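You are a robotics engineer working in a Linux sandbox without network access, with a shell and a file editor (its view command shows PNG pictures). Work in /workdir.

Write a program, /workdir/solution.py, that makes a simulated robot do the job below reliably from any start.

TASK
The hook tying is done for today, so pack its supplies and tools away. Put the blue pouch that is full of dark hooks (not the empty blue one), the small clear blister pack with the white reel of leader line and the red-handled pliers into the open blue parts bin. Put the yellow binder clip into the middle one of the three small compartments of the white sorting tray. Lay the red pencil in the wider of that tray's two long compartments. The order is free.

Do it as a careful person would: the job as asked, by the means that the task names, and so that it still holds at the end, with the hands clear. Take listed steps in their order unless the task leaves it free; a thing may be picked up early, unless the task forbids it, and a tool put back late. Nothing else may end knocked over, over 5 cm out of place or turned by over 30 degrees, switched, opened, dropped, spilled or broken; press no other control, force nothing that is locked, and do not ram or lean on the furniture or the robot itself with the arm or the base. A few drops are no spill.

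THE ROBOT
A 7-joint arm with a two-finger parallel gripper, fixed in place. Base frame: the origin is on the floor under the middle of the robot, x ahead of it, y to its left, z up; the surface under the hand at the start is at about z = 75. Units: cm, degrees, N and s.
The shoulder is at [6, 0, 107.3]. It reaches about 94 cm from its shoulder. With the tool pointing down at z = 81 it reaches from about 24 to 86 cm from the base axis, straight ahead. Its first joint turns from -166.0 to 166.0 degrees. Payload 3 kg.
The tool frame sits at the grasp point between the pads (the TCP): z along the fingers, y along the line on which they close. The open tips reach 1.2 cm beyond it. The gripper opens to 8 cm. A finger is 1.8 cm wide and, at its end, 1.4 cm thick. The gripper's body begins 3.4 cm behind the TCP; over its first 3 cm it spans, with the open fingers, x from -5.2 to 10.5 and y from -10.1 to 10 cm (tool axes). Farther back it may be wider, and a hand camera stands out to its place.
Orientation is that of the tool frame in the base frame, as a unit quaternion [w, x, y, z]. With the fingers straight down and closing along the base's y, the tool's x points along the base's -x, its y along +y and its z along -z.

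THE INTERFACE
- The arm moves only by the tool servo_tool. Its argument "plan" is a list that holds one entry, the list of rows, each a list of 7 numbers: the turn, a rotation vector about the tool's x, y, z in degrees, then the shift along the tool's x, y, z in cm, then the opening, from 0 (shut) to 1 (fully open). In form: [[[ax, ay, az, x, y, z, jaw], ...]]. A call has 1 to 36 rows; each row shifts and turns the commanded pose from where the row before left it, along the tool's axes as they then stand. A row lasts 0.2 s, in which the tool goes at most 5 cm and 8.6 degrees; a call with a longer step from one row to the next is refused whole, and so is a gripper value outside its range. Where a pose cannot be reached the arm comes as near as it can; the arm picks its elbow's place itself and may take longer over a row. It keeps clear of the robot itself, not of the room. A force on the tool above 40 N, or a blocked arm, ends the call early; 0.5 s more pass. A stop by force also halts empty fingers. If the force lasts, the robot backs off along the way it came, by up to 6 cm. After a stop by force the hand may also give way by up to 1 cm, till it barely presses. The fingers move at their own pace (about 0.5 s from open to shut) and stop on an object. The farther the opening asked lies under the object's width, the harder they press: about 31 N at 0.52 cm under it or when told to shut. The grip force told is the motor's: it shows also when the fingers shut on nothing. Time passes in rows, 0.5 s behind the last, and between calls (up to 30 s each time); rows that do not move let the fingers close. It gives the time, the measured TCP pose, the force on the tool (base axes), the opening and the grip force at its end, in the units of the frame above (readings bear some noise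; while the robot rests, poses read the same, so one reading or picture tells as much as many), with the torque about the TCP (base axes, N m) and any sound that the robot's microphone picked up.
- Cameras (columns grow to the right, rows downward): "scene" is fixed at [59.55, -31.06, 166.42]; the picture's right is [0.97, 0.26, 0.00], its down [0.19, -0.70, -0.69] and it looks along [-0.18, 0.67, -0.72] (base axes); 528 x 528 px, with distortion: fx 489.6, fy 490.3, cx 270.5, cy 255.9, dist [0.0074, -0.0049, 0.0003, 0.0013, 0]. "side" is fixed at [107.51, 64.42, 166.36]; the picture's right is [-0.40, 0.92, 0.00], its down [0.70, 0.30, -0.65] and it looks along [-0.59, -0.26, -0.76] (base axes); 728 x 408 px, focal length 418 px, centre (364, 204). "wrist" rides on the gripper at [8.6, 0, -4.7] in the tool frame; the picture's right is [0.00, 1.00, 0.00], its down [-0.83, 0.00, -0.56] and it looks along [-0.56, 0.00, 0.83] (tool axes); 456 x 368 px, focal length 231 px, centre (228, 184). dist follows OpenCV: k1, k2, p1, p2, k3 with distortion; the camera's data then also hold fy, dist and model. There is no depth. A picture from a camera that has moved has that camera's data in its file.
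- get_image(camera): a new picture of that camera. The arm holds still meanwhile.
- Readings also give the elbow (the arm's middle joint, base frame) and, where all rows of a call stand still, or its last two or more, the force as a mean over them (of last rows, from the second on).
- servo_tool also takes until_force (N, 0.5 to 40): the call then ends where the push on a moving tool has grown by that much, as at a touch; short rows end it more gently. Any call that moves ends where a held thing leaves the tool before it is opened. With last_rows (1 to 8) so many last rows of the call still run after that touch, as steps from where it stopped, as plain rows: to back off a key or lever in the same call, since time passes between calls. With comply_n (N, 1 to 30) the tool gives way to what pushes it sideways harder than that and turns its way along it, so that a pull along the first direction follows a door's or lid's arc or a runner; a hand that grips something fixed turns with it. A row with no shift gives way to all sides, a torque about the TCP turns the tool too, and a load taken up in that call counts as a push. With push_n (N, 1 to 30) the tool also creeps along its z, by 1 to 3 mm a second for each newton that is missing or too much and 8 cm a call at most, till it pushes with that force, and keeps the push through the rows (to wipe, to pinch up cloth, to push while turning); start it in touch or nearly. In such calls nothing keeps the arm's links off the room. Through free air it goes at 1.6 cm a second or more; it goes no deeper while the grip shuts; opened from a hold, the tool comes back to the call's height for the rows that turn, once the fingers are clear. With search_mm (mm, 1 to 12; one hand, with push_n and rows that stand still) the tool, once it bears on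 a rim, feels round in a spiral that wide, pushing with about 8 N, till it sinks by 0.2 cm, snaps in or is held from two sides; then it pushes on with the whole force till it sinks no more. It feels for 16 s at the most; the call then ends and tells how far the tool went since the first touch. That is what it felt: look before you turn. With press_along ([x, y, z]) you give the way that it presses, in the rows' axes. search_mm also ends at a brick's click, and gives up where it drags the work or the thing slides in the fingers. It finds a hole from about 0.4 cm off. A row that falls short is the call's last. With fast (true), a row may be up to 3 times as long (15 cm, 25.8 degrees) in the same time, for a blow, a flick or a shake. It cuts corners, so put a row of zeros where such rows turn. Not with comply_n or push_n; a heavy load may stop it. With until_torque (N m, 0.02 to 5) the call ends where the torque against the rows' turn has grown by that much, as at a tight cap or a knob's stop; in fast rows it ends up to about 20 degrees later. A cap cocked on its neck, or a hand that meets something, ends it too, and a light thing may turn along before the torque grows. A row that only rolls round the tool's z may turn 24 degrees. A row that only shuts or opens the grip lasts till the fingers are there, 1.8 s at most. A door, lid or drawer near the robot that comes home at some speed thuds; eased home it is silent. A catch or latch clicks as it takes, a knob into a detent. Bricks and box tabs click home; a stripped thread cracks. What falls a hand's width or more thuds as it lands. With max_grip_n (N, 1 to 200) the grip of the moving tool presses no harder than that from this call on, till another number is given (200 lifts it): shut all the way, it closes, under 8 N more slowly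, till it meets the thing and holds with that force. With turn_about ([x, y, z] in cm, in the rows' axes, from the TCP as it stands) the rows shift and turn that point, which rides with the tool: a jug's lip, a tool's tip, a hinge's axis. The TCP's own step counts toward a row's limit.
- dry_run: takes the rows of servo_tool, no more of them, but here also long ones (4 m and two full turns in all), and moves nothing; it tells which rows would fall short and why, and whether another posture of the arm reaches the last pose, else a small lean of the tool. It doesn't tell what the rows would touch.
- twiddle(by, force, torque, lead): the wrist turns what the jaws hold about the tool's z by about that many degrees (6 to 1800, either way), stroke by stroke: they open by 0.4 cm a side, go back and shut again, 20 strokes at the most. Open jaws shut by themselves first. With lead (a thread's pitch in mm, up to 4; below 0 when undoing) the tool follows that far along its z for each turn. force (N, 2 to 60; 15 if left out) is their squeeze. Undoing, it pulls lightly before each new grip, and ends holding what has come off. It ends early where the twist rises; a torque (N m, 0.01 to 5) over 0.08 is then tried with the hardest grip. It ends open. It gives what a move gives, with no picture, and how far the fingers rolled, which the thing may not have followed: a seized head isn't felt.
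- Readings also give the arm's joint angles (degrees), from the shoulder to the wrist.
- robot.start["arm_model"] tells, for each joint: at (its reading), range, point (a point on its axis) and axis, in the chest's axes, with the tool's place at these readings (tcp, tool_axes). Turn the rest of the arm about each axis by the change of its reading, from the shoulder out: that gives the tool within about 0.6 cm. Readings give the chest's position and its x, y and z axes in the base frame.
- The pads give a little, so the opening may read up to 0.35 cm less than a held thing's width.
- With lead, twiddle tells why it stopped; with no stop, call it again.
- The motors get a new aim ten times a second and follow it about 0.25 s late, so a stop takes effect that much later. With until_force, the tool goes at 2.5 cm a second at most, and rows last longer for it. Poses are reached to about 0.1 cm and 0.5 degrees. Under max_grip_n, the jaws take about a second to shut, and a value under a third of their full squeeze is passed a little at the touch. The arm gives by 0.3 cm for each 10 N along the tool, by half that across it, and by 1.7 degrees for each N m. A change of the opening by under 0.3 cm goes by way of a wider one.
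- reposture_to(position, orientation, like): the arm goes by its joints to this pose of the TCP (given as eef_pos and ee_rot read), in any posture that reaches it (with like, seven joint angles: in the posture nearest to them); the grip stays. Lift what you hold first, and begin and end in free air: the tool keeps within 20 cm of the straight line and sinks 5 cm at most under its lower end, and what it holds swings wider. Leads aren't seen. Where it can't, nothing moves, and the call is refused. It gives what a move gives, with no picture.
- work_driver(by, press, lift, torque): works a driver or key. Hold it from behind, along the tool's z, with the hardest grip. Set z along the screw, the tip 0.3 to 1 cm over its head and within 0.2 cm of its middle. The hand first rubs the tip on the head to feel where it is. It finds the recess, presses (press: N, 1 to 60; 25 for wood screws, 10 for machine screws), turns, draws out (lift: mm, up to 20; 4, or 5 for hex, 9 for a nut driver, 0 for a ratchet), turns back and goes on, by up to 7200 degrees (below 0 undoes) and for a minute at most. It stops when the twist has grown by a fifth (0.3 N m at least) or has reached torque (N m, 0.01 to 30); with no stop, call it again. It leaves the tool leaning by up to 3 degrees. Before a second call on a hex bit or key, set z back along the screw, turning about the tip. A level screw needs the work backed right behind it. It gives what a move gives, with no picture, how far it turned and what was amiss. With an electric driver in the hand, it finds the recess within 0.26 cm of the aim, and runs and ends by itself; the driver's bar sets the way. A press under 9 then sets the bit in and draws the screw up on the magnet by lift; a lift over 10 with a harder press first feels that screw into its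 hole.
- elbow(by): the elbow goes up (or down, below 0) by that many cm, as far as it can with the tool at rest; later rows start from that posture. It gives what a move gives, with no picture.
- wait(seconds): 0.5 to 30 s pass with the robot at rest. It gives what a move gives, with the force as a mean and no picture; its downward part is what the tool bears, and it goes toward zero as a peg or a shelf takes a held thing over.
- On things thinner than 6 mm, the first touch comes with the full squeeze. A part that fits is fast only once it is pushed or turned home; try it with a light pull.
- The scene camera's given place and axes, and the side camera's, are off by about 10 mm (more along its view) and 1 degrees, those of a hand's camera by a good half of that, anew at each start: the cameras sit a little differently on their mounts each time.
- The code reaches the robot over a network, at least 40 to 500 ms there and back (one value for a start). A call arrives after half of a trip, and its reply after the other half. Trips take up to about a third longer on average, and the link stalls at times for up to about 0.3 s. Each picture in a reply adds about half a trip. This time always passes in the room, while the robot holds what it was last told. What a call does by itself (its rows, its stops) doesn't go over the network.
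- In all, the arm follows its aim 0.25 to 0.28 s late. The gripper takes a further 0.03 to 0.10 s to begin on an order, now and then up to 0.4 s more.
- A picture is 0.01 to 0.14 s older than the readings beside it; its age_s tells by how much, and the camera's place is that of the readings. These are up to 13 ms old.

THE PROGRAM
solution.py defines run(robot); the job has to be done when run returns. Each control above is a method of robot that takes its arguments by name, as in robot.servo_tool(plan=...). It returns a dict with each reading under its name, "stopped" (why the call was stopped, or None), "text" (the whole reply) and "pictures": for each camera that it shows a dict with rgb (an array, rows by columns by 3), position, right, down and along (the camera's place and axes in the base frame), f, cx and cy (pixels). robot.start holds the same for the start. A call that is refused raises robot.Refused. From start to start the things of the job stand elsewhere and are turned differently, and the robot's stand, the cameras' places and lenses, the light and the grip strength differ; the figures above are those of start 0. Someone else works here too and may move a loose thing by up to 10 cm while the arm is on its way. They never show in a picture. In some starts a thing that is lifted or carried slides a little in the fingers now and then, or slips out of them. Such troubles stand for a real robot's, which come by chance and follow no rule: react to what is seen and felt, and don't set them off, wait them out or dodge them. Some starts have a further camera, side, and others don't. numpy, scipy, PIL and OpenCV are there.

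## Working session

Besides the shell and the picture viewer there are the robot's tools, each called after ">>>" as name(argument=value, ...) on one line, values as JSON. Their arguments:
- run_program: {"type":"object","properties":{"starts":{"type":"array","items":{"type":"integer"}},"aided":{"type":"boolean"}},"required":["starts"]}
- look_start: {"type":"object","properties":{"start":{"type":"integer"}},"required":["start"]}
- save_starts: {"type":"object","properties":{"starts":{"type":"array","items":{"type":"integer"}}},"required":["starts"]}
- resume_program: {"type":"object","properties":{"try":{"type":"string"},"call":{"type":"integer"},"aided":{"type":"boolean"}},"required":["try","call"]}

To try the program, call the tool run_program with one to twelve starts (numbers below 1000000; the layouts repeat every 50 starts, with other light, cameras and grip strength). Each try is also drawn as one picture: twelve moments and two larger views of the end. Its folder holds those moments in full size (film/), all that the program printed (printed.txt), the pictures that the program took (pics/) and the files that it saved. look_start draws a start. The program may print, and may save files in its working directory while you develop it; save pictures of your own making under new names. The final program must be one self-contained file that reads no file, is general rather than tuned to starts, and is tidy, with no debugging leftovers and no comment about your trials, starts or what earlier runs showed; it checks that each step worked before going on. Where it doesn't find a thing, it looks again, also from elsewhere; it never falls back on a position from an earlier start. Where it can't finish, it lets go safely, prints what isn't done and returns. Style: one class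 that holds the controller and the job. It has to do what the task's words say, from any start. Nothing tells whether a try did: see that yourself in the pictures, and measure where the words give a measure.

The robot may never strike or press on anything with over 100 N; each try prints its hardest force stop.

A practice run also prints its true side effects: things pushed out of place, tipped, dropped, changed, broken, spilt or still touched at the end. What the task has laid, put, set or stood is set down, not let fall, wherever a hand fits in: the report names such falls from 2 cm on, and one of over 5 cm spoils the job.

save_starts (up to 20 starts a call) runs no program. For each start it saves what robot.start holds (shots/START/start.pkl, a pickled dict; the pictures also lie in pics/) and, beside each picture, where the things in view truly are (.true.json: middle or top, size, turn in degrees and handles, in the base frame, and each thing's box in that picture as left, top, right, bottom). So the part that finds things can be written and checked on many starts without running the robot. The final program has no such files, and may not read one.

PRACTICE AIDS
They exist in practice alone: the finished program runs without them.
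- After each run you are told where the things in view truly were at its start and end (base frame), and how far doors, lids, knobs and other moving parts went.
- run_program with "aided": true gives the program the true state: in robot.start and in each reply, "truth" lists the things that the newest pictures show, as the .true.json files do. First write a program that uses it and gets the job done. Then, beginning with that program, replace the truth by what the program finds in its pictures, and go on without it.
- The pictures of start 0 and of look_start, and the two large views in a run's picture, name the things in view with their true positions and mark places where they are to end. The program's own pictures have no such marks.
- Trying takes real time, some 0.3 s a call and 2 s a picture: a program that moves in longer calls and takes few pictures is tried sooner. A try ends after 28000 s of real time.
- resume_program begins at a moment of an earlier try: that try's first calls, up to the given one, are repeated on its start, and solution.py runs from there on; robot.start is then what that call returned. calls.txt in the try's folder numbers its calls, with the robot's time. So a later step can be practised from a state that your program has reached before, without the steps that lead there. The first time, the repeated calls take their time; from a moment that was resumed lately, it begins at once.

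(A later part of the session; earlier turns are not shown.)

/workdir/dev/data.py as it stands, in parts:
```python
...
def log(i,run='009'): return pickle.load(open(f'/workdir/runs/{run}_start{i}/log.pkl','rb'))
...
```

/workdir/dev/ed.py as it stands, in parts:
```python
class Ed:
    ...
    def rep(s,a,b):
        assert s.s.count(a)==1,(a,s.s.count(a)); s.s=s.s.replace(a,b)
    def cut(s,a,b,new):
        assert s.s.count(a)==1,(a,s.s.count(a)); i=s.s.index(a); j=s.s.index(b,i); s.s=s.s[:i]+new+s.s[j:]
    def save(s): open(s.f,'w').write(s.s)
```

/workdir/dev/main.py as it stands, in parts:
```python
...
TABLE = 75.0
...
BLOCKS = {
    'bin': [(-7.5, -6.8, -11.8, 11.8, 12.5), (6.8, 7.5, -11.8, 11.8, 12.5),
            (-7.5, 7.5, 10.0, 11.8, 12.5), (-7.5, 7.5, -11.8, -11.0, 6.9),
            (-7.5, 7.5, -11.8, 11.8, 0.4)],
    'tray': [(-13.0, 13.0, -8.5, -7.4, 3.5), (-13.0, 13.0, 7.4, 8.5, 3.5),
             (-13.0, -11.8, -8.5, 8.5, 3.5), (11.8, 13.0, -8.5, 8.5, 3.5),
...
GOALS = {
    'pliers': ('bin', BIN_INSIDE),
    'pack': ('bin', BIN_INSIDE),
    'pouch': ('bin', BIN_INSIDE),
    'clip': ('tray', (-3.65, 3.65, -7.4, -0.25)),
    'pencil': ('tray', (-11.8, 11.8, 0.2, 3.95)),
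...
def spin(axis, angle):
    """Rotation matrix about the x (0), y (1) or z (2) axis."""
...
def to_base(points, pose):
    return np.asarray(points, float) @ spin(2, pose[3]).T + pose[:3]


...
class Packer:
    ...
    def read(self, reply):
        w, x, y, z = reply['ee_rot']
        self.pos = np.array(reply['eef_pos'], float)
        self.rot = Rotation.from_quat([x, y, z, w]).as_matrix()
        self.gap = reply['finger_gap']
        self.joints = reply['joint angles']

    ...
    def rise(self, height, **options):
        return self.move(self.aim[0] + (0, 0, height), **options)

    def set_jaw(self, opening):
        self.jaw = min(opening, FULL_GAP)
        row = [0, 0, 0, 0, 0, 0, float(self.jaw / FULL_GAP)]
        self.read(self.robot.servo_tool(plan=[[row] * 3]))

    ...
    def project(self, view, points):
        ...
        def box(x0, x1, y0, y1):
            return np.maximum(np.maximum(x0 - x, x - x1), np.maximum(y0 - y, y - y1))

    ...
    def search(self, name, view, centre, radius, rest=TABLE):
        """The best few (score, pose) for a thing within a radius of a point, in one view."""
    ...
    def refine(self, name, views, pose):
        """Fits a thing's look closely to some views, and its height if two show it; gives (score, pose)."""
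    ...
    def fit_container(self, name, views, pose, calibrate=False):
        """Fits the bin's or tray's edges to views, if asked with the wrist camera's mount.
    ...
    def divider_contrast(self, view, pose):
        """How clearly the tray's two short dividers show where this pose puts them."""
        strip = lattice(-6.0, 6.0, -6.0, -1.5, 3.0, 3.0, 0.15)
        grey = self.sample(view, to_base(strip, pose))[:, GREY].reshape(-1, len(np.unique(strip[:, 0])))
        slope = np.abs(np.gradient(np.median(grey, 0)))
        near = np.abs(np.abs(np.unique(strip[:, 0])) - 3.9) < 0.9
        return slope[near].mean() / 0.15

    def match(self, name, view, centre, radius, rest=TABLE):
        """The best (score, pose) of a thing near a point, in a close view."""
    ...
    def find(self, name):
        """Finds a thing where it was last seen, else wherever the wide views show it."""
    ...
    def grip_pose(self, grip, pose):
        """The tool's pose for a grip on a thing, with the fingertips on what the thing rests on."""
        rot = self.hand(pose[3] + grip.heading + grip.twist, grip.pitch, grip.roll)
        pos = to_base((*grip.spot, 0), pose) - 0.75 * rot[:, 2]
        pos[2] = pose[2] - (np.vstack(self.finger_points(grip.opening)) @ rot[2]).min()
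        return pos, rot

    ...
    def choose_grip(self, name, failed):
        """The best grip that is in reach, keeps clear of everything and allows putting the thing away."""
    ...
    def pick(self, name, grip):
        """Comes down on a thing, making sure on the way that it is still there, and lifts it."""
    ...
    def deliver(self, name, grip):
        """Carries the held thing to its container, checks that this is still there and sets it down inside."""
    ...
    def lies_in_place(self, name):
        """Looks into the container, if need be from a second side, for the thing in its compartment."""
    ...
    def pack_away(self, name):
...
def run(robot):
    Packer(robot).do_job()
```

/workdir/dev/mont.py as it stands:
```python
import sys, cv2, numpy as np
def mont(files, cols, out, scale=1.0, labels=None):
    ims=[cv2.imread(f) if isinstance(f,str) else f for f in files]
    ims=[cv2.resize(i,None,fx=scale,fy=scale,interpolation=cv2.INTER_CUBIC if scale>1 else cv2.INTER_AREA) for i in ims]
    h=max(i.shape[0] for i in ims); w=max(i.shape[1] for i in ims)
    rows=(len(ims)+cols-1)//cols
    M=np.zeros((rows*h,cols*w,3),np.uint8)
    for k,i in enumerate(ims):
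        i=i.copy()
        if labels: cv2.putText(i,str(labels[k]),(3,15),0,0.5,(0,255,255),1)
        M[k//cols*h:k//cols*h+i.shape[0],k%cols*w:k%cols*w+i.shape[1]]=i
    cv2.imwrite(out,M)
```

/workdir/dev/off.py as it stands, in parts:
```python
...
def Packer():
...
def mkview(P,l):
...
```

```bash
cd /workdir && sed -n 800,1300p dev/main.py; cat dev/trailer.py; cat dev/build.sh; cat dev/off.py; cat dev/sv.py; cat dev/tr.sh
```

```text
        self.check_hold(name)
        self.load = self.load_of(name, grip)
        self.rise(2.0, speed=4.0)
        self.check_hold(name)

    def check_hold(self, name):
        least, most = HOLDS[name][0]
        if not least < self.gap < most:
            raise RuntimeError(f'the {name} is not held properly')

    def deliver(self, name, grip):
        """Carries the held thing to its container, checks that this is still there and sets it down inside."""
        container = GOALS[name][0]
        rim = TABLE + BLOCKS[container][0][4]
        pos, rot = self.choose_place(name, grip)
        hover = max(rim + 6.0, rim + 2.0 - (self.load @ rot[2]).min())
        self.travel(np.array([*pos[:2], hover]), rot, skip=name)
        _, seen, found = self.edges(container, self.snap(), self.where[container], 0.5)
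        if found.sum() < 0.7 * seen.sum():
            raise RuntimeError(f'the {container} has moved')
        self.check_hold(name)
        if self.move(pos, rot, speed=2.5, touch=3.0):
            if self.pos[2] > max(rim - 1.0, pos[2] + 1.0):
                raise RuntimeError(f'the {name} does not go in')
            self.rise(0.2)
        self.let_go(name)
        self.move(np.array([*pos[:2], hover]), speed=10.0)

    def let_go(self, name):
        self.load = np.empty((0, 3))
        self.set_jaw(self.gap + HOLDS[name][1])
        self.where[name] = np.array([*self.pos[:2], TABLE, 0.0])

    def lies_in_place(self, name):
        """Looks into the container, if need be from a second side, for the thing in its compartment."""
        container, (x0, x1, y0, y1) = GOALS[name]
        self.jaw = FULL_GAP
        yaw = None
        for tilt in (CAMERA_TILT, 26):
            home = self.where[container]
            middle = to_base(((x0 + x1) / 2, (y0 + y1) / 2, 0), home)
            view = self.look_at(middle, 34 if container == 'bin' else 26, tilt, yaw)
            fitting, home = self.match(container, view, home, 12)
            if fitting > 0.6:
                self.where[container] = home
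                colour, area = SIGNS[name]
                floor = lattice(x0, x1, y0, y1, 1.2, 1.2, 0.2)
                if self.sample(view, to_base(floor, home))[:, colour].mean() * (x1 - x0) * (y1 - y0) > area:
                    return True
            yaw = self.state_of(*self.aim)[5]
            yaw += 70 if yaw < bearing(middle) + 45 else -70
        return False

    def recover(self, name):
        """After a failed step: sets down what is still held, and lifts the empty hand clear."""
        if len(self.load) and self.gap > HOLDS[name][0][0]:
            pos, rot = self.taken_from
            self.rise(3.0, speed=5.0)
            self.travel(pos + (0, 0, 5.0), rot, skip=name)
            self.move(pos + (0, 0, 0.2), speed=2.5, touch=3.0)
        if len(self.load) or self.jaw == 0:
            self.let_go(name)
        self.rise(6.0, speed=8.0)

    def pack_away(self, name):
        failed = []
        container = GOALS[name][0]
        for attempt in range(4):
            try:
                if attempt:
                    self.find(container)
                self.find(name)
                grip = self.choose_grip(name, failed)
                self.taken_from = self.grip_pose(grip, self.where[name])
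                self.pick(name, grip)
                self.deliver(name, grip)
            except RuntimeError as trouble:
                print(f'{name}: {trouble}')
                self.recover(name)
            if name in self.where and np.hypot(*(self.where[name] - self.where[container])[:2]) < 18:
                if self.lies_in_place(name):
                    self.packed.add(name)
                    return

    def do_job(self):
        self.survey()
        for name in GOALS:
            self.pack_away(name)
        missing = [name for name in GOALS if name not in self.packed]
        print('Not put away: ' + ', '.join(missing) if missing else 'Everything is put away.')


def run(robot):
    Packer(robot).do_job()


# ---- development logging
import pickle as _pk, time as _tm, traceback as _tb
np.set_printoptions(precision=2, suppress=True, linewidth=200)
_F = None; _LOG = []; _D = [0]
def _fmt(v):
    if isinstance(v, SimpleNamespace): return 'V%d' % v.id if hasattr(v, 'id') else str({k: x for k, x in vars(v).items()})
    if isinstance(v, np.ndarray): return 'R' if v.shape == (3, 3) else str(v)
    if isinstance(v, (list, tuple)): return '(' + ','.join(_fmt(x) for x in v) + ')'
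    if isinstance(v, (float, np.floating)): return '%.2f' % v
    return str(v)
def _w(s): _F.write('  ' * _D[0] + s + '\n'); _F.flush()
def _wrap(name, pre=False):
    f = getattr(Packer, name)
    def g(self, *a, **k):
        if pre: _w('> %s%s' % (name, _fmt(a)))
        _D[0] += pre
        try: r = f(self, *a, **k)
        except Exception as e:
            _D[0] -= pre; _w('! %s %r' % (name, e)); raise
        _D[0] -= pre
        if not pre or r is not None: _w('%s%s = %s' % (name, '' if pre else _fmt(a), _fmt(r)))
        return r
    setattr(Packer, name, g)
class _Robot:
    def __init__(s, r): s.r = r; s.start = r.start; s.Refused = r.Refused; s.n = 0
    def __getattr__(s, k):
        def call(**a):
            o = getattr(s.r, k)(**a); s.n += 1
            if k == 'get_image': s.last = o
            elif 'eef_pos' in o:
                snd = [l for l in o['text'].split('\n') if 'sound' in l or 'heard' in l or 'reach' in l]
                _w(('' if k == 'servo_tool' else k + ' ') + '#%d t%.0f p%s g%.2f F%s T%s q%s %s %s' % (s.n, o['time_s'], o['eef_pos'], o['finger_gap'], o['ft_force'], o['torque'], [int(a) for a in o['joint angles']], (o['stopped'] or '')[:60], snd or ''))
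            return o
        return call
def run(robot):
    global _F
    _F = open('trace.txt', 'w'); rb = _Robot(robot); snap = Packer.snap
    def snap2(self, camera='wrist'):
        v = snap(self, camera); v.id = len(_LOG); pic = dict(rb.last['pictures'][camera])
        _LOG.append(dict(pic=pic, cam=camera, p=self.pos.copy(), R=self.rot.copy(), gap=self.gap, load=self.load.copy(), mount=self.mount.copy(), truth=rb.last.get('truth'), tag='#%d' % rb.n, where=dict(self.where)))
        return v
    Packer.snap = snap2
    for n in TRACE_PRE: _wrap(n, True)
    for n in TRACE: _wrap(n)
    t0 = _tm.process_time(); P = Packer(rb)
    try: MAIN(P)
    except Exception: _w(_tb.format_exc()); print(_tb.format_exc()[-600:])
    _w('mount %s cpu %.0f' % (P.mount, _tm.process_time() - t0))
    _pk.dump(_LOG, open('log.pkl', 'wb'))
TRACE_PRE = ['find', 'pick', 'deliver', 'recover', 'lies_in_place', 'survey', 'sweep', 'choose_grip']
TRACE = ['match', 'refine', 'fit_container', 'find_tall_things', 'candidates', 'choose_place']
def MAIN(P): P.do_job()
#!/bin/bash
cd /workdir; cat dev/main.py dev/trailer.py $1 > solution.py; python -m py_compile solution.py
import sys; sys.path.insert(0,'/workdir/dev')
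import numpy as np, pickle
from data import *
np.set_printoptions(precision=2,suppress=True,linewidth=170)
exec(open('/workdir/dev/main.py').read())
_P=Packer
def Packer():
    return _P(SimpleNamespace(start=dict(ee_rot=[0,0,1,0],eef_pos=[30,30,110],finger_gap=8,**{'joint angles':[0]*7})))
NAMES={'pliers':'pliers','pack':'leader line pack','pouch':'hook pouch','clip':'binder clip','pencil':'pencil','bin':'blue bin','tray':'sorting tray'}
def tpose(T,n):
    if n=='tray' and 'sorting tray' not in T:
        t=T['slot']; return np.r_[to_base([0,-2.05,0],np.r_[t['top'][:2],75,t['yaw']]),t['yaw']]
    t=T.get(NAMES[n]) or T.get({'bin':'parts bin','clip':'clip jaw'}[n]); c=t.get('centre',t.get('top')); yaw=t.get('yaw')
    if yaw is None:
        k=np.array(t['corners']); d=k[1]-k[0]; yaw=np.degrees(np.arctan2(d[1],d[0]))
    off={'pliers':(0,.85,0),'clip':(-1,0,0),'pouch':(0,1.2,0)}.get(n,(0,0,0))
    return np.r_[to_base(off,np.r_[c[:2],75,yaw]),yaw]
def mkview(P,l):
    P.pos,P.rot,P.gap=l['p'],l['R'],l['gap']; P.load=l.get('load',np.empty((0,3))); return P.view_of(l['pic'],l['cam']=='wrist')
def err(n,pose,tp):
    per=180 if n in('pencil','pack') else 360
    return np.r_[to_local(pose[:3],tp),(pose[3]-tp[3]+per/2)%per-per/2]
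import sys,glob,pickle,cv2,numpy as np; sys.path.insert(0,'/workdir/dev')
from mont import mont
d=glob.glob('/workdir/runs/'+sys.argv[1])[0]
L=pickle.load(open(d+'/log.pkl','rb'))
idx=[k for a in sys.argv[2].split(',') for k in (range(int(a.split('-')[0]),int(a.split('-')[1])+1) if '-' in a else [int(a)]) if k<len(L)]
mont([L[k]['pic']['rgb'][...,::-1].copy() for k in idx],int(sys.argv[3]) if len(sys.argv)>3 else 4,'/workdir/dev/a.png',scale=float(sys.argv[4]) if len(sys.argv)>4 else 0.75,labels=['V%d'%k for k in idx])
#!/bin/bash
# tr.sh run from to
sed 's/ T\[[^]]*\]//; s/((V.*38),(V[^=]*=/ =/; s/{.spot.: \(.*\), .heading.: \(.*\), .twist.: \(.*\), .pitch.: \(.*\), .roll.: \(.*\), .opening[^}]*}/<\1 h\2 t\3 p\4 r\5>/; s/stopped in row [0-9]*: the force.*/TOUCH/; s/  */ /g' /workdir/runs/$1/trace.txt | cut -c1-${W:-160} | sed -n "${2:-1},${3:-\$}p"
```

```bash
cd /workdir && ls runs/ && python dev/sv.py 012_start4 14-25 4 0.9 && dev/tr.sh 012_start4 | grep -n "pliers" | head -50
```

```text
003_start0
004_start0
005_start0
006_start0
007_start0
008_start0
009_start0
009_start1
009_start10
009_start11
009_start2
009_start3
009_start4
009_start5
009_start6
009_start7
009_start8
009_start9
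010_start3
011_start3
011_start4
012_start0
012_start4
20: candidates(pliers, = ([ 54.46 16.72 75. 343. ],[ 46.21 19.47 75. 161. ])
46:> find(pliers)
49: refine(pliers,(V15),[ 54.46 16.72 75. 343. ]) = (0.91,[ 54.46 16.63 75. 341.57])
50: refine(pliers,(V15),[ 45.96 19.47 75. 161. ]) = (0.46,[ 46.18 19.46 75. 161.11])
51: match(pliers,V15,[ 54.46 16.72 75. 343. ],14) = (0.91,[ 54.46 16.63 75. 341.57])
53:> choose_grip(pliers,())
54: choose_place(pliers,<(-1.5, 0) h0 t0 p0 r0>) = ([84.44 7.03 84.4 ],R)
56:> pick(pliers,<(-1.5, 0) h0 t0 p0 r0>)
59: refine(pliers,(V16),[ 54.46 16.63 75. 341.57]) = (0.92,[ 54.62 16.59 75. 341.94])
60: refine(pliers,(V15,V16),[ 54.46 16.63 75. 341.57]) = (0.92,[ 54.47 16.61 75.18 341.52])
62: refine(pliers,(V17),[ 54.47 16.61 75.18 341.52]) = (0.37,[ 56.11 14.97 75.18 345.41])
63:! pick RuntimeError('the pliers has moved')
64:> recover(pliers)
73:> find(pliers)
75: refine(pliers,(V19),[ 49.72 6.61 75. 210. ]) = (0.50,[ 49.54 6.47 75. 209.4 ])
76: refine(pliers,(V19),[ 56.22 11.86 75. 357. ]) = (0.49,[ 55.52 11.88 75. 357.39])
77: match(pliers,V19,[ 54.47 16.61 75.18 341.52],14) = (0.50,[ 49.54 6.47 75. 209.4 ])
79: refine(pliers,(V20),[ 50.79 3.47 75. 203. ]) = (0.52,[ 50.87 3.62 75. 201.17])
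80: refine(pliers,(V20),[ 55.54 11.72 75. 357. ]) = (0.49,[ 55.53 11.76 75. 356.74])
81: match(pliers,V20,[ 49.54 6.47 75. 209.4 ],14) = (0.52,[ 50.87 3.62 75. 201.17])
83: refine(pliers,(V21),[ 51.04 3.47 75. 203. ]) = (0.52,[ 50.91 3.49 75. 202.32])
84: refine(pliers,(V21),[ 55.54 11.72 75. 357. ]) = (0.49,[ 55.51 11.74 75. 356.6 ])
85: match(pliers,V21,[ 49.54 6.47 75. 209.4 ],14) = (0.52,[ 50.91 3.49 75. 202.32])
87: refine(pliers,(V22),[ 51.04 3.47 75. 203. ]) = (0.51,[ 51.13 3.57 75. 202.8 ])
88: refine(pliers,(V22),[ 55.54 11.72 75. 357. ]) = (0.46,[ 55.52 11.64 75. 356.7 ])
89: match(pliers,V22,[ 49.54 6.47 75. 209.4 ],14) = (0.51,[ 51.13 3.57 75. 202.8 ])
90: candidates(pliers, = ([ 54.46 16.72 75. 343. ],[ 46.21 19.47 75. 161. ])
92: refine(pliers,(V23),[ 50.96 3.47 75. 203. ]) = (0.53,[ 50.96 3.65 75. 201.82])
93: refine(pliers,(V23),[ 55.46 11.97 75. 357. ]) = (0.49,[ 55.53 11.83 75. 356.35])
94: match(pliers,V23,[ 54.46 16.72 75. 343. ],14) = (0.53,[ 50.96 3.65 75. 201.82])
96: refine(pliers,(V24),[ 50.96 3.4 75. 203. ]) = (0.51,[ 51.03 3.5 75. 202.55])
97: refine(pliers,(V24),[ 55.46 11.65 75. 357. ]) = (0.44,[ 55.49 11.6 75. 356.57])
98: match(pliers,V24,[ 50.96 3.65 75. 201.82],14) = (0.51,[ 51.03 3.5 75. 202.55])
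100: refine(pliers,(V25),[ 50.96 3.4 75. 203. ]) = (0.52,[ 51.1 3.47 75. 203.72])
101: refine(pliers,(V25),[ 55.46 11.65 75. 357. ]) = (0.48,[ 55.47 11.73 75. 356.64])
102: match(pliers,V25,[ 50.96 3.65 75. 201.82],14) = (0.52,[ 51.1 3.47 75. 203.72])
104: refine(pliers,(V26),[ 50.96 3.4 75. 203. ]) = (0.51,[ 50.99 3.54 75. 202.49])
105: refine(pliers,(V26),[ 55.46 11.65 75. 357. ]) = (0.45,[ 55.44 11.66 75. 356.57])
106: match(pliers,V26,[ 50.96 3.65 75. 201.82],14) = (0.51,[ 50.99 3.54 75. 202.49])
108: refine(pliers,(V27),[ 49.71 6.72 75. 210. ]) = (0.49,[ 49.56 6.73 75. 209.03])
109: refine(pliers,(V27),[ 56.21 11.97 75. 357. ]) = (0.48,[ 55.61 11.86 75. 356.1 ])
110: match(pliers,V27,[ 46.21 19.47 75. 161. ],14) = (0.49,[ 49.56 6.73 75. 209.03])
112: refine(pliers,(V28),[ 51.06 3.48 75. 203. ]) = (0.52,[ 50.84 3.47 75. 201.96])
113: refine(pliers,(V28),[ 55.31 11.73 75. 357. ]) = (0.47,[ 55.43 11.6 75. 356.6 ])
114: match(pliers,V28,[ 49.56 6.73 75. 209.03],14) = (0.52,[ 50.84 3.47 75. 201.96])
116: refine(pliers,(V29),[ 50.81 3.48 75. 203. ]) = (0.52,[ 50.92 3.52 75. 202.38])
117: refine(pliers,(V29),[ 55.56 11.73 75. 357. ]) = (0.49,[ 55.5 11.78 75. 357.18])
118: match(pliers,V29,[ 49.56 6.73 75. 209.03],14) = (0.52,[ 50.92 3.52 75. 202.38])
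120: refine(pliers,(V30),[ 50.81 3.48 75. 203. ]) = (0.52,[ 50.87 3.5 75. 202.19])
121: refine(pliers,(V30),[ 55.56 11.73 75. 357. ]) = (0.47,[ 55.46 11.64 75. 356.66])
```

View /workdir/dev/a.png

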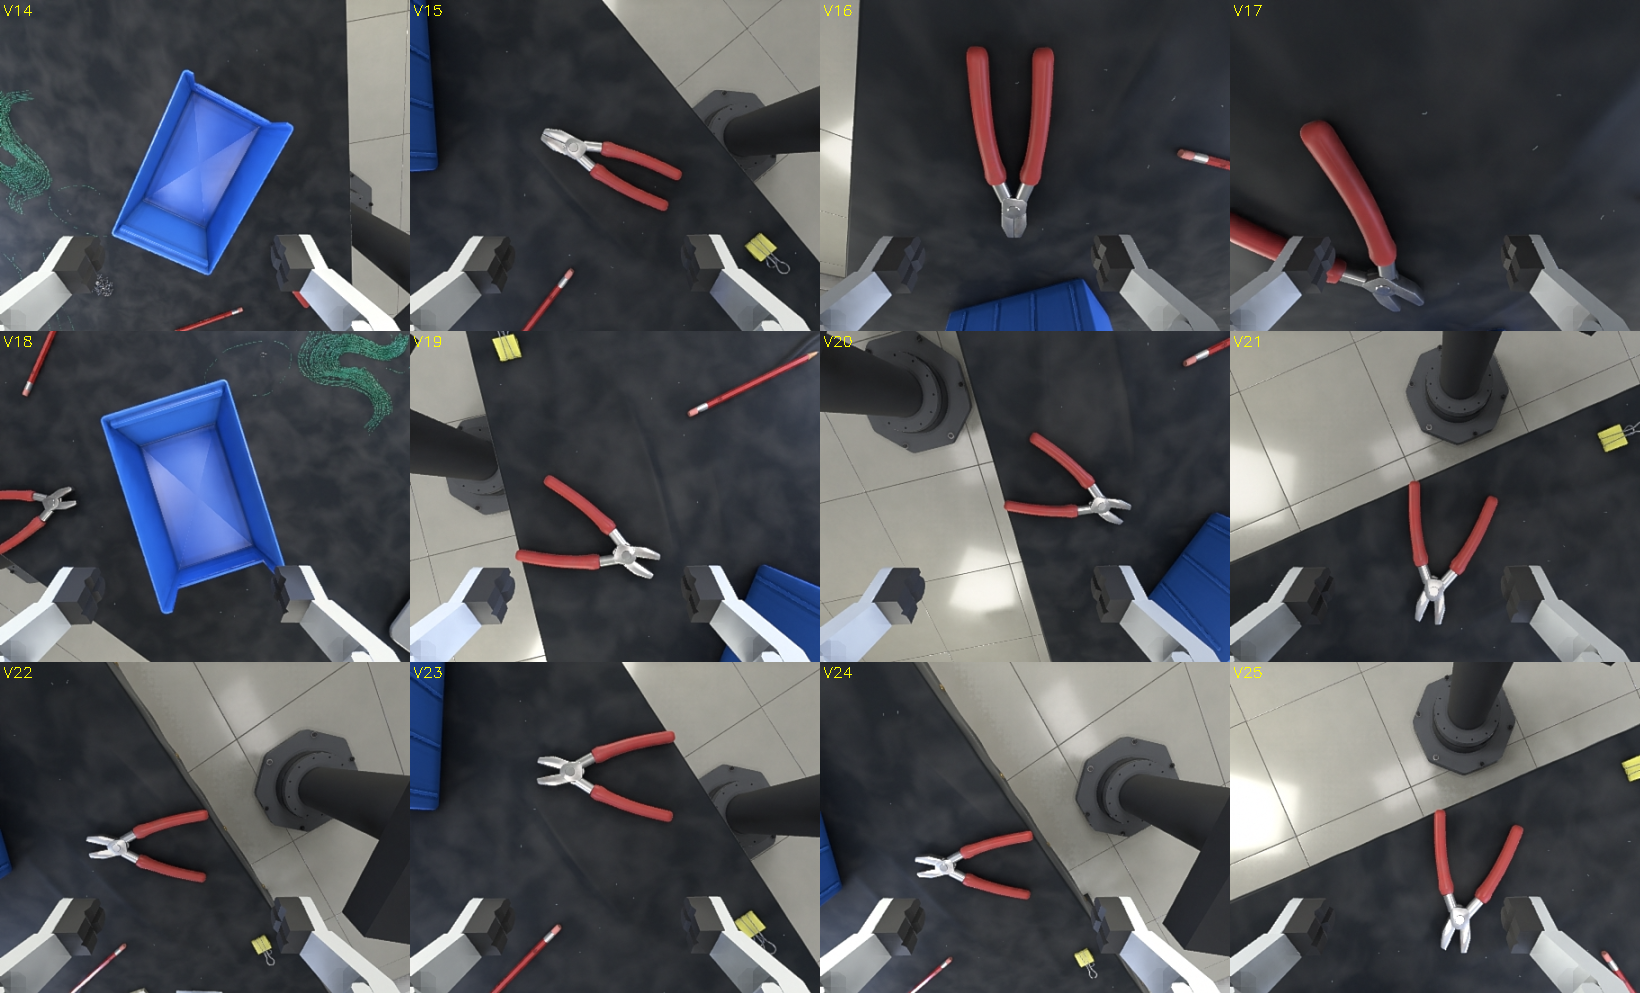

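```bash
cd /workdir && export OMP_NUM_THREADS=1 OPENBLAS_NUM_THREADS=1 && cat dev/data.py dev/ed.py && cat > dev/t6.py <<'EOF'
exec(open('/workdir/dev/off.py').read())
L=pickle.load(open('/workdir/runs/012_start4/log.pkl','rb'))
P=Packer()
ims=[]
for k,pose in ((15,[54.47,16.61,75,341.5]),(16,[54.47,16.61,75,341.5]),(23,[54,7.5,75,10])):
    l=L[k]; P.mount=l['mount']; v=mkview(P,l)
    u,w=np.meshgrid(np.arange(-11,11,0.04),np.arange(-8,8,0.04))
    pts=to_base(np.dstack([u,w,np.full(u.shape,0.9)]),np.array(pose))
    px=P.project(v,pts).astype(np.float32)
    im=cv2.remap(l['pic']['rgb'][...,::-1].copy(),px[...,0],px[...,1],cv2.INTER_LINEAR)
    for x in range(-10,11,2): cv2.line(im,(int((x+11)/.04),0),(int((x+11)/.04),399),(0,255,0) if x==0 else (0,90,0),1)
    for y in range(-8,9,2): cv2.line(im,(0,int((y+8)/.04)),(549,int((y+8)/.04)),(0,255,0) if y==0 else (0,90,0),1)
    ims.append(im)
cv2.imwrite('/workdir/dev/a.png',np.hstack(ims))
EOF
python dev/t6.py
```

```text
import pickle,glob,numpy as np
def log(i,run='009'): return pickle.load(open(f'/workdir/runs/{run}_start{i}/log.pkl','rb'))
def tr(L):
    T={}
    for l in L:
        for t in l['truth'] or []:
            n=t['name']
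            if n=='rig tray': n='slot' if t['size'][0]>20 else 'cell'
            T[n]=t
    return T
class Ed:
    def __init__(s,f='/workdir/dev/main.py'): s.f=f; s.s=open(f).read()
    def rep(s,a,b):
        assert s.s.count(a)==1,(a,s.s.count(a)); s.s=s.s.replace(a,b)
    def cut(s,a,b,new):
        assert s.s.count(a)==1,(a,s.s.count(a)); i=s.s.index(a); j=s.s.index(b,i); s.s=s.s[:i]+new+s.s[j:]
    def save(s): open(s.f,'w').write(s.s)
```

View /workdir/dev/a.png

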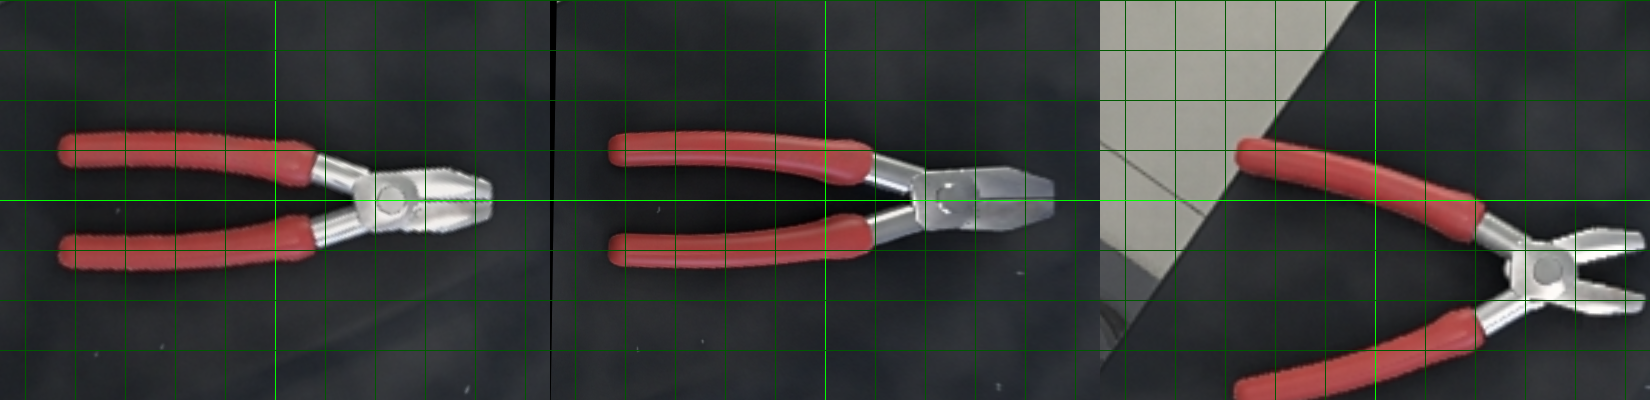

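```bash
cd /workdir && export OMP_NUM_THREADS=1 OPENBLAS_NUM_THREADS=1 && cp dev/main.py dev/main_v1.py && W=200 dev/tr.sh 012_start0 | grep -n -A14 "> pick(pouch\|> pick(pencil" | grep -v refine | cut -c1-170
```

```text
117:> pick(pouch,<(0, -0.5) h240 t0 p0 r6>)
118- #70 t164 p[57.96, 60.23, 85.8] g8.00 F[0.0, -0.8, 0.5] q[45, 59, 7, 58, -12, 58, -39] 
121- #72 t166 p[57.93, 60.26, 79.74] g8.00 F[0.0, -0.6, 0.2] q[46, 66, 7, 55, -13, 55, -38] 
123- #74 t168 p[57.95, 60.25, 77.77] g8.00 F[1.1, -0.4, -0.3] q[46, 68, 7, 53, -13, 54, -38] 
124- #75 t170 p[57.99, 60.27, 77.6] g8.00 F[-0.5, -0.4, 0.6] q[46, 68, 7, 53, -13, 54, -38] TOUCH
125- #76 t172 p[57.96, 60.26, 77.65] g0.00 F[0.3, -0.6, 1.7] q[46, 68, 7, 53, -13, 54, -38] 
126-! pick RuntimeError('the pouch is not held properly')
127-> recover(pouch)
128- #77 t173 p[58.0, 60.26, 77.8] g3.98 F[0.1, 0.1, 2.7] q[46, 68, 7, 53, -13, 54, -38] 
129- #78 t175 p[57.98, 60.32, 83.6] g3.98 F[0.4, -0.3, -0.8] q[45, 62, 7, 56, -13, 57, -38] 
130-> find(bin)
131- #79 t179 p[63.81, 28.25, 102.3] g3.98 F[-0.7, 0.4, 0.0] q[36, 29, -2, 85, -28, 84, -52] 
--
145:> pick(pouch,<(0, -0.5) h240 t0 p0 r6>)
146- #83 t187 p[58.49, 60.42, 85.65] g8.01 F[-0.1, 0.2, -1.0] q[41, 61, 14, 56, -19, 59, -47] 
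149- #85 t190 p[58.43, 60.46, 79.61] g8.01 F[0.2, -0.1, -0.2] q[42, 67, 13, 53, -19, 55, -46] 
151- #87 t192 p[58.35, 60.46, 77.63] g8.01 F[-0.3, 0.0, -1.4] q[42, 70, 13, 52, -19, 54, -46] 
152- #88 t193 p[58.36, 60.46, 77.59] g8.01 F[0.1, -0.1, 0.7] q[42, 70, 13, 52, -19, 54, -46] TOUCH
153- #89 t199 p[58.37, 60.45, 77.71] g0.19 F[-0.2, 0.2, 3.0] q[42, 70, 13, 52, -19, 54, -46] 
154- #90 t201 p[58.42, 60.43, 79.53] g0.18 F[-0.1, 1.1, 0.2] q[42, 68, 13, 53, -19, 55, -46] 
155-> deliver(pouch,<(0, -0.5) h240 t0 p0 r6>)
156- choose_place(pouch,<(0, -0.5) h240 t0 p0 r6>) = ([63.02 23.66 82.98],R)
157- #91 t207 p[63.23, 23.93, 95.69] g0.18 F[0.0, -0.3, 0.2] q[13, 17, 9, 114, -9, 43, -49] 
158- #93 t213 p[63.3, 23.91, 82.84] g0.19 F[0.8, -0.4, 0.2] q[15, 31, 7, 115, -14, 29, -45] 
159- #94 t215 p[63.29, 23.92, 82.84] g4.18 F[-0.1, 0.6, 0.5] q[15, 31, 7, 115, -14, 29, -45] 
--
207:> pick(pencil,<(6.2, 0) h0 t15 p20 r6>)
208- #119 t266 p[77.49, 40.26, 85.74] g3.21 F[0.0, -0.5, 0.6] q[32, 60, -1, 58, -20, 49, -98] 
211- #121 t269 p[77.48, 40.31, 79.87] g3.21 F[0.8, 0.0, -0.7] q[32, 67, -1, 55, -20, 46, -97] 
213- #123 t271 p[77.29, 39.87, 77.87] g3.21 F[0.5, 0.0, 0.9] q[32, 68, -1, 55, -21, 44, -96] 
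214- #124 t274 p[77.34, 39.94, 76.77] g3.21 F[0.4, -0.4, -0.9] q[32, 70, -1, 53, -21, 44, -96] TOUCH
215- #125 t275 p[77.29, 39.88, 76.87] g3.21 F[0.4, -0.5, 0.4] q[32, 70, -1, 54, -21, 44, -96] 
216- #126 t276 p[77.33, 39.96, 77.11] g0.00 F[-1.2, -0.2, 4.8] q[32, 70, -1, 54, -21, 44, -96] 
217-! pick RuntimeError('the pencil is not held properly')
218-> recover(pencil)
219- #127 t278 p[77.33, 39.96, 77.12] g1.17 F[-0.3, 0.0, 0.5] q[32, 70, -1, 54, -21, 44, -96] 
220- #128 t280 p[77.26, 39.94, 82.89] g1.17 F[0.5, -0.9, -0.2] q[32, 62, -1, 59, -21, 47, -97] 
221-> find(tray)
--
239:> pick(pencil,<(6.2, 0) h0 t30 p35 r0>)
240- #135 t299 p[77.95, 40.19, 85.4] g3.79 F[-0.1, -0.7, -0.1] q[38, 62, -7, 58, -33, 50, -92] 
243- #137 t301 p[77.83, 40.19, 79.58] g3.79 F[0.8, -0.6, -0.5] q[38, 69, -7, 53, -34, 48, -90] 
245- #139 t303 p[77.88, 40.3, 77.49] g3.79 F[-0.2, -1.3, -0.3] q[38, 73, -7, 50, -34, 48, -90] 
246- #140 t306 p[77.94, 40.3, 76.53] g3.79 F[0.7, 0.2, 0.5] q[37, 74, -7, 48, -34, 48, -90] TOUCH
247- #141 t307 p[77.83, 40.28, 76.63] g3.79 F[-0.4, 0.9, -0.2] q[38, 74, -7, 49, -34, 47, -90] 
248- #142 t308 p[77.85, 40.36, 76.88] g0.50 F[-0.9, 0.7, 5.0] q[38, 74, -7, 49, -34, 47, -90] 
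249- #143 t310 p[77.86, 40.32, 78.64] g0.50 F[0.7, 0.3, 0.2] q[38, 71, -7, 52, -34, 48, -90] 
250-> deliver(pencil,<(6.2, 0) h0 t30 p35 r0>)
251- choose_place(pencil,<(6.2, 0) h0 t30 p35 r0>) = ([ 5.66 66.78 80.1 ],R)
252- #144 t316 p[5.78, 66.62, 85.08] g0.49 F[0.3, -0.4, 0.7] q[86, 49, 8, 73, -17, 79, -18] 
253- #146 t320 p[5.63, 66.63, 80.16] g0.49 F[0.0, -0.6, -1.0] q[87, 54, 8, 73, -17, 75, -17] 
```

```bash
cd /workdir && export OMP_NUM_THREADS=1 OPENBLAS_NUM_THREADS=1 && cat > dev/e1.py <<'EOF'
import sys; sys.path.insert(0,'/workdir/dev')
from ed import Ed
e=Ed()
e.rep('''        self.looks = {name: self.appearance(name) for name in BLOCKS}
''','''        self.posed = {name: POSTURES.get(name, (0,))[0] for name in BLOCKS}
''')
e.rep('''        self.packed = set()
''','''        self.taken_from = None
        self.packed = set()
        self.troubles = (RuntimeError, robot.Refused)
''')
e.rep('''# The colour class, and its least''','''# The ways a thing can lie: for the pliers, how far each handle is swung out about the pivot.
POSTURES = {'pliers': (0, 4, 8, 12, 16)}
PIVOT = 4.6
# The colour class, and its least''')
e.rep('''    @staticmethod
    def appearance(name):
''','''    @staticmethod
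    @functools.lru_cache(maxsize=None)
    def appearance(name, posture):
''')
e.rep('import itertools\n','import functools\nimport itertools\n')
e.rep('''            middle = np.interp(x, (-8.6, -5.0, -1.5, 1.6), (2.05, 2.02, 1.75, 1.3))
            handles = np.maximum(np.abs(np.abs(y) - middle) - 0.77, box(-8.6, 1.6, -9, 9))
            head = box(3.2, 8.3, -0.75, 0.75)
''','''            along, out, _ = (np.c_[x - PIVOT, np.abs(y), 0 * x] @ spin(2, -posture) + (PIVOT, 0, 0)).T
            middle = np.interp(along, (-8.6, -5.0, -1.5, 1.6), (2.05, 2.02, 1.75, 1.3))
            handles = np.maximum(np.abs(out - middle) - 0.77, np.abs(along + 3.5) - 5.1)
            head = box(3.2, 8.3, -0.75, 0.75)
''')
e.rep("groups = self.looks[name]\n","groups = self.appearance(name, self.posed[name])\n")
e.rep("for c, w, p in self.looks[name]]","for c, w, p in self.appearance(name, self.posed[name])]")
e.cut('''    def match(self, name''','''    def find_tall_things''','''    def match(self, name, view, centre, radius, rest=TABLE):
        """The best (score, pose) of a thing near a point, in a close view; notes how it lies."""
        results = []
        for posture in POSTURES.get(name, (0,)):
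            self.posed[name] = posture
            results += [(*self.fit(name, view, pose), posture) if score > 0.2 else (0.0, pose, posture)
                        for score, pose in self.search(name, view, centre, radius, rest)[:2]]
            if max(score for score, _, _ in results) > 0.85:
                break
        score, pose, self.posed[name] = max(results, key=lambda result: result[0])
        return score, pose

    def fit(self, name, view, pose):
        """Improves a rough pose; a container is also tried the other way round."""
        if name == 'bin':
            return max((self.fit_container(name, [view], pose + (0, 0, 0, turn)) for turn in (0, 180)),
                       key=lambda result: result[0])
        if name == 'tray':
            score, pose = self.fit_container(name, [view], pose)
            sides = [(self.divider_contrast(view, p), p) for p in (pose, pose + (0, 0, 0, 180))]
            (other, _), (contrast, pose) = sorted(sides, key=lambda side: side[0])
            return score * (contrast > max(0.12, 3 * other)), pose
        return self.refine(name, [view], pose)

''')
e.rep('''    @staticmethod
    def grips(name):''','''    def grips(self, name):''')
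e.rep('''            spots = [((x, 0), heading, cost) for x, cost in ((-1.5, 0), (-0.3, 2), (-2.8, 2))
                     for heading in (0, 180)]
''','''            swing = np.tan(np.radians(self.posed[name]))
            spots = [((x, 0), heading, cost) for x, cost in ((-1.5, 0), (-0.3, 2), (-2.8, 2), (0.8, 5))
                     for heading in (0, 180) if x > 0 or (PIVOT - x) * swing < 0.95]
''')
e.rep("cost += abs(pitch) / 6 + abs(roll) / 2 + 4 *","cost += abs(pitch) / 6 + abs(roll) * (2.0 if name in PRESS else 0.5) + 4 *")
e.rep('''# The match above which''','''# Flat things are gripped with the fingertips pressed on the table, with this force (N).
PRESS = {'pouch': 8.0, 'pencil': 3.0}
# The match above which''')
e.rep('''        if touched and name != 'pouch':
            self.rise(0.15)
        self.set_jaw(0.0)
''','''        if name in PRESS:
            self.set_jaw(self.jaw, 6, push_n=PRESS[name], press_along=(-rot[2]).tolist())
            self.aim = (np.array([*self.aim[0][:2], self.pos[2] - 0.02 * PRESS[name]]), rot)
        elif touched:
            self.rise(0.15)
        self.set_jaw(0.0)
''')
e.rep('''    def set_jaw(self, opening):''','''    def set_jaw(self, opening, rows=3, **options):''')
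e.rep("servo_tool(plan=[[row] * 3]))","servo_tool(plan=[[row] * rows], **options))")
e.cut('''    def pack_away(self''','''def run(robot)''','''    def pack_away(self, name, failed):
        """One attempt at one thing; failed lists the grips that have not worked on it."""
        container = GOALS[name][0]
        if failed:
            self.find(container)
        self.find(name)
        grip = self.choose_grip(name, failed)
        failed.append((grip.spot, grip.heading, grip.twist))
        self.taken_from = self.grip_pose(grip, self.where[name])
        self.pick(name, grip)
        self.deliver(name, grip)

    def attempt(self, step, *arguments):
        """Runs a step and tells whether it ran through."""
        try:
            step(*arguments)
        except self.troubles as trouble:
            print(f'{step.__name__}: {trouble}')
            return False
        return True

    def check_packed(self, name):
        near = name in self.where and np.hypot(*(self.where[name] - self.where[GOALS[name][0]])[:2]) < 18
        if near and self.lies_in_place(name):
            self.packed.add(name)

    def do_job(self):
        if self.attempt(self.survey) or self.attempt(self.survey):
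            for name in GOALS:
                failed = []
                for _ in range(4):
                    if not self.attempt(self.pack_away, name, failed):
                        self.attempt(self.recover, name)
                    self.attempt(self.check_packed, name)
                    if name in self.packed:
                        break
        missing = [name for name in GOALS if name not in self.packed]
        print('Not put away: ' + ', '.join(missing) if missing else 'Everything is put away.')


''')
e.save()
EOF
python dev/e1.py && cat > dev/t6.py <<'EOF'
exec(open('/workdir/dev/off.py').read())
import time
L=pickle.load(open('/workdir/runs/012_start4/log.pkl','rb'))
P=Packer()
for k in (15,19,20,21,22,23):
    l=L[k]; P.mount=l['mount']; v=mkview(P,l); t=time.time()
    print(k,P.match('pliers',v,np.array([54.,12]),14),P.posed['pliers'],round(time.time()-t,2))
EOF
python dev/t6.py; dev/build.sh
```

```text
Traceback (most recent call last):
  File "/workdir/dev/t6.py", line 4, in <module>
    P=Packer()
  File "<string>", line 8, in Packer
  File "<string>", line 130, in __init__
AttributeError: 'types.SimpleNamespace' object has no attribute 'Refused'
```

```bash
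cd /workdir && export OMP_NUM_THREADS=1 OPENBLAS_NUM_THREADS=1 && sed -i 's/return _P(SimpleNamespace(start=/return _P(SimpleNamespace(Refused=KeyError,start=/' dev/off.py && python dev/t6.py; sed -i "s/^TRACE = .*/TRACE = ['match', 'find_tall_things', 'choose_place']/" dev/trailer.py; dev/build.sh
```

```text
15 (np.float64(0.9129856286705478), array([ 54.44,  16.61,  75.  , 341.33])) 0 0.93
19 (np.float64(0.7696653547929861), array([56.01, 10.66, 75.  ,  8.18])) 12 3.86
20 (np.float64(0.7844234454325409), array([55.92, 10.63, 75.  ,  8.35])) 12 2.83
21 (np.float64(0.7965551049518171), array([55.96, 10.6 , 75.  ,  8.49])) 12 3.62
22 (np.float64(0.7920559840575164), array([55.84, 10.53, 75.  ,  9.23])) 12 3.61
23 (np.float64(0.7752364720528833), array([56.02, 10.67, 75.  ,  7.88])) 12 4.13
```

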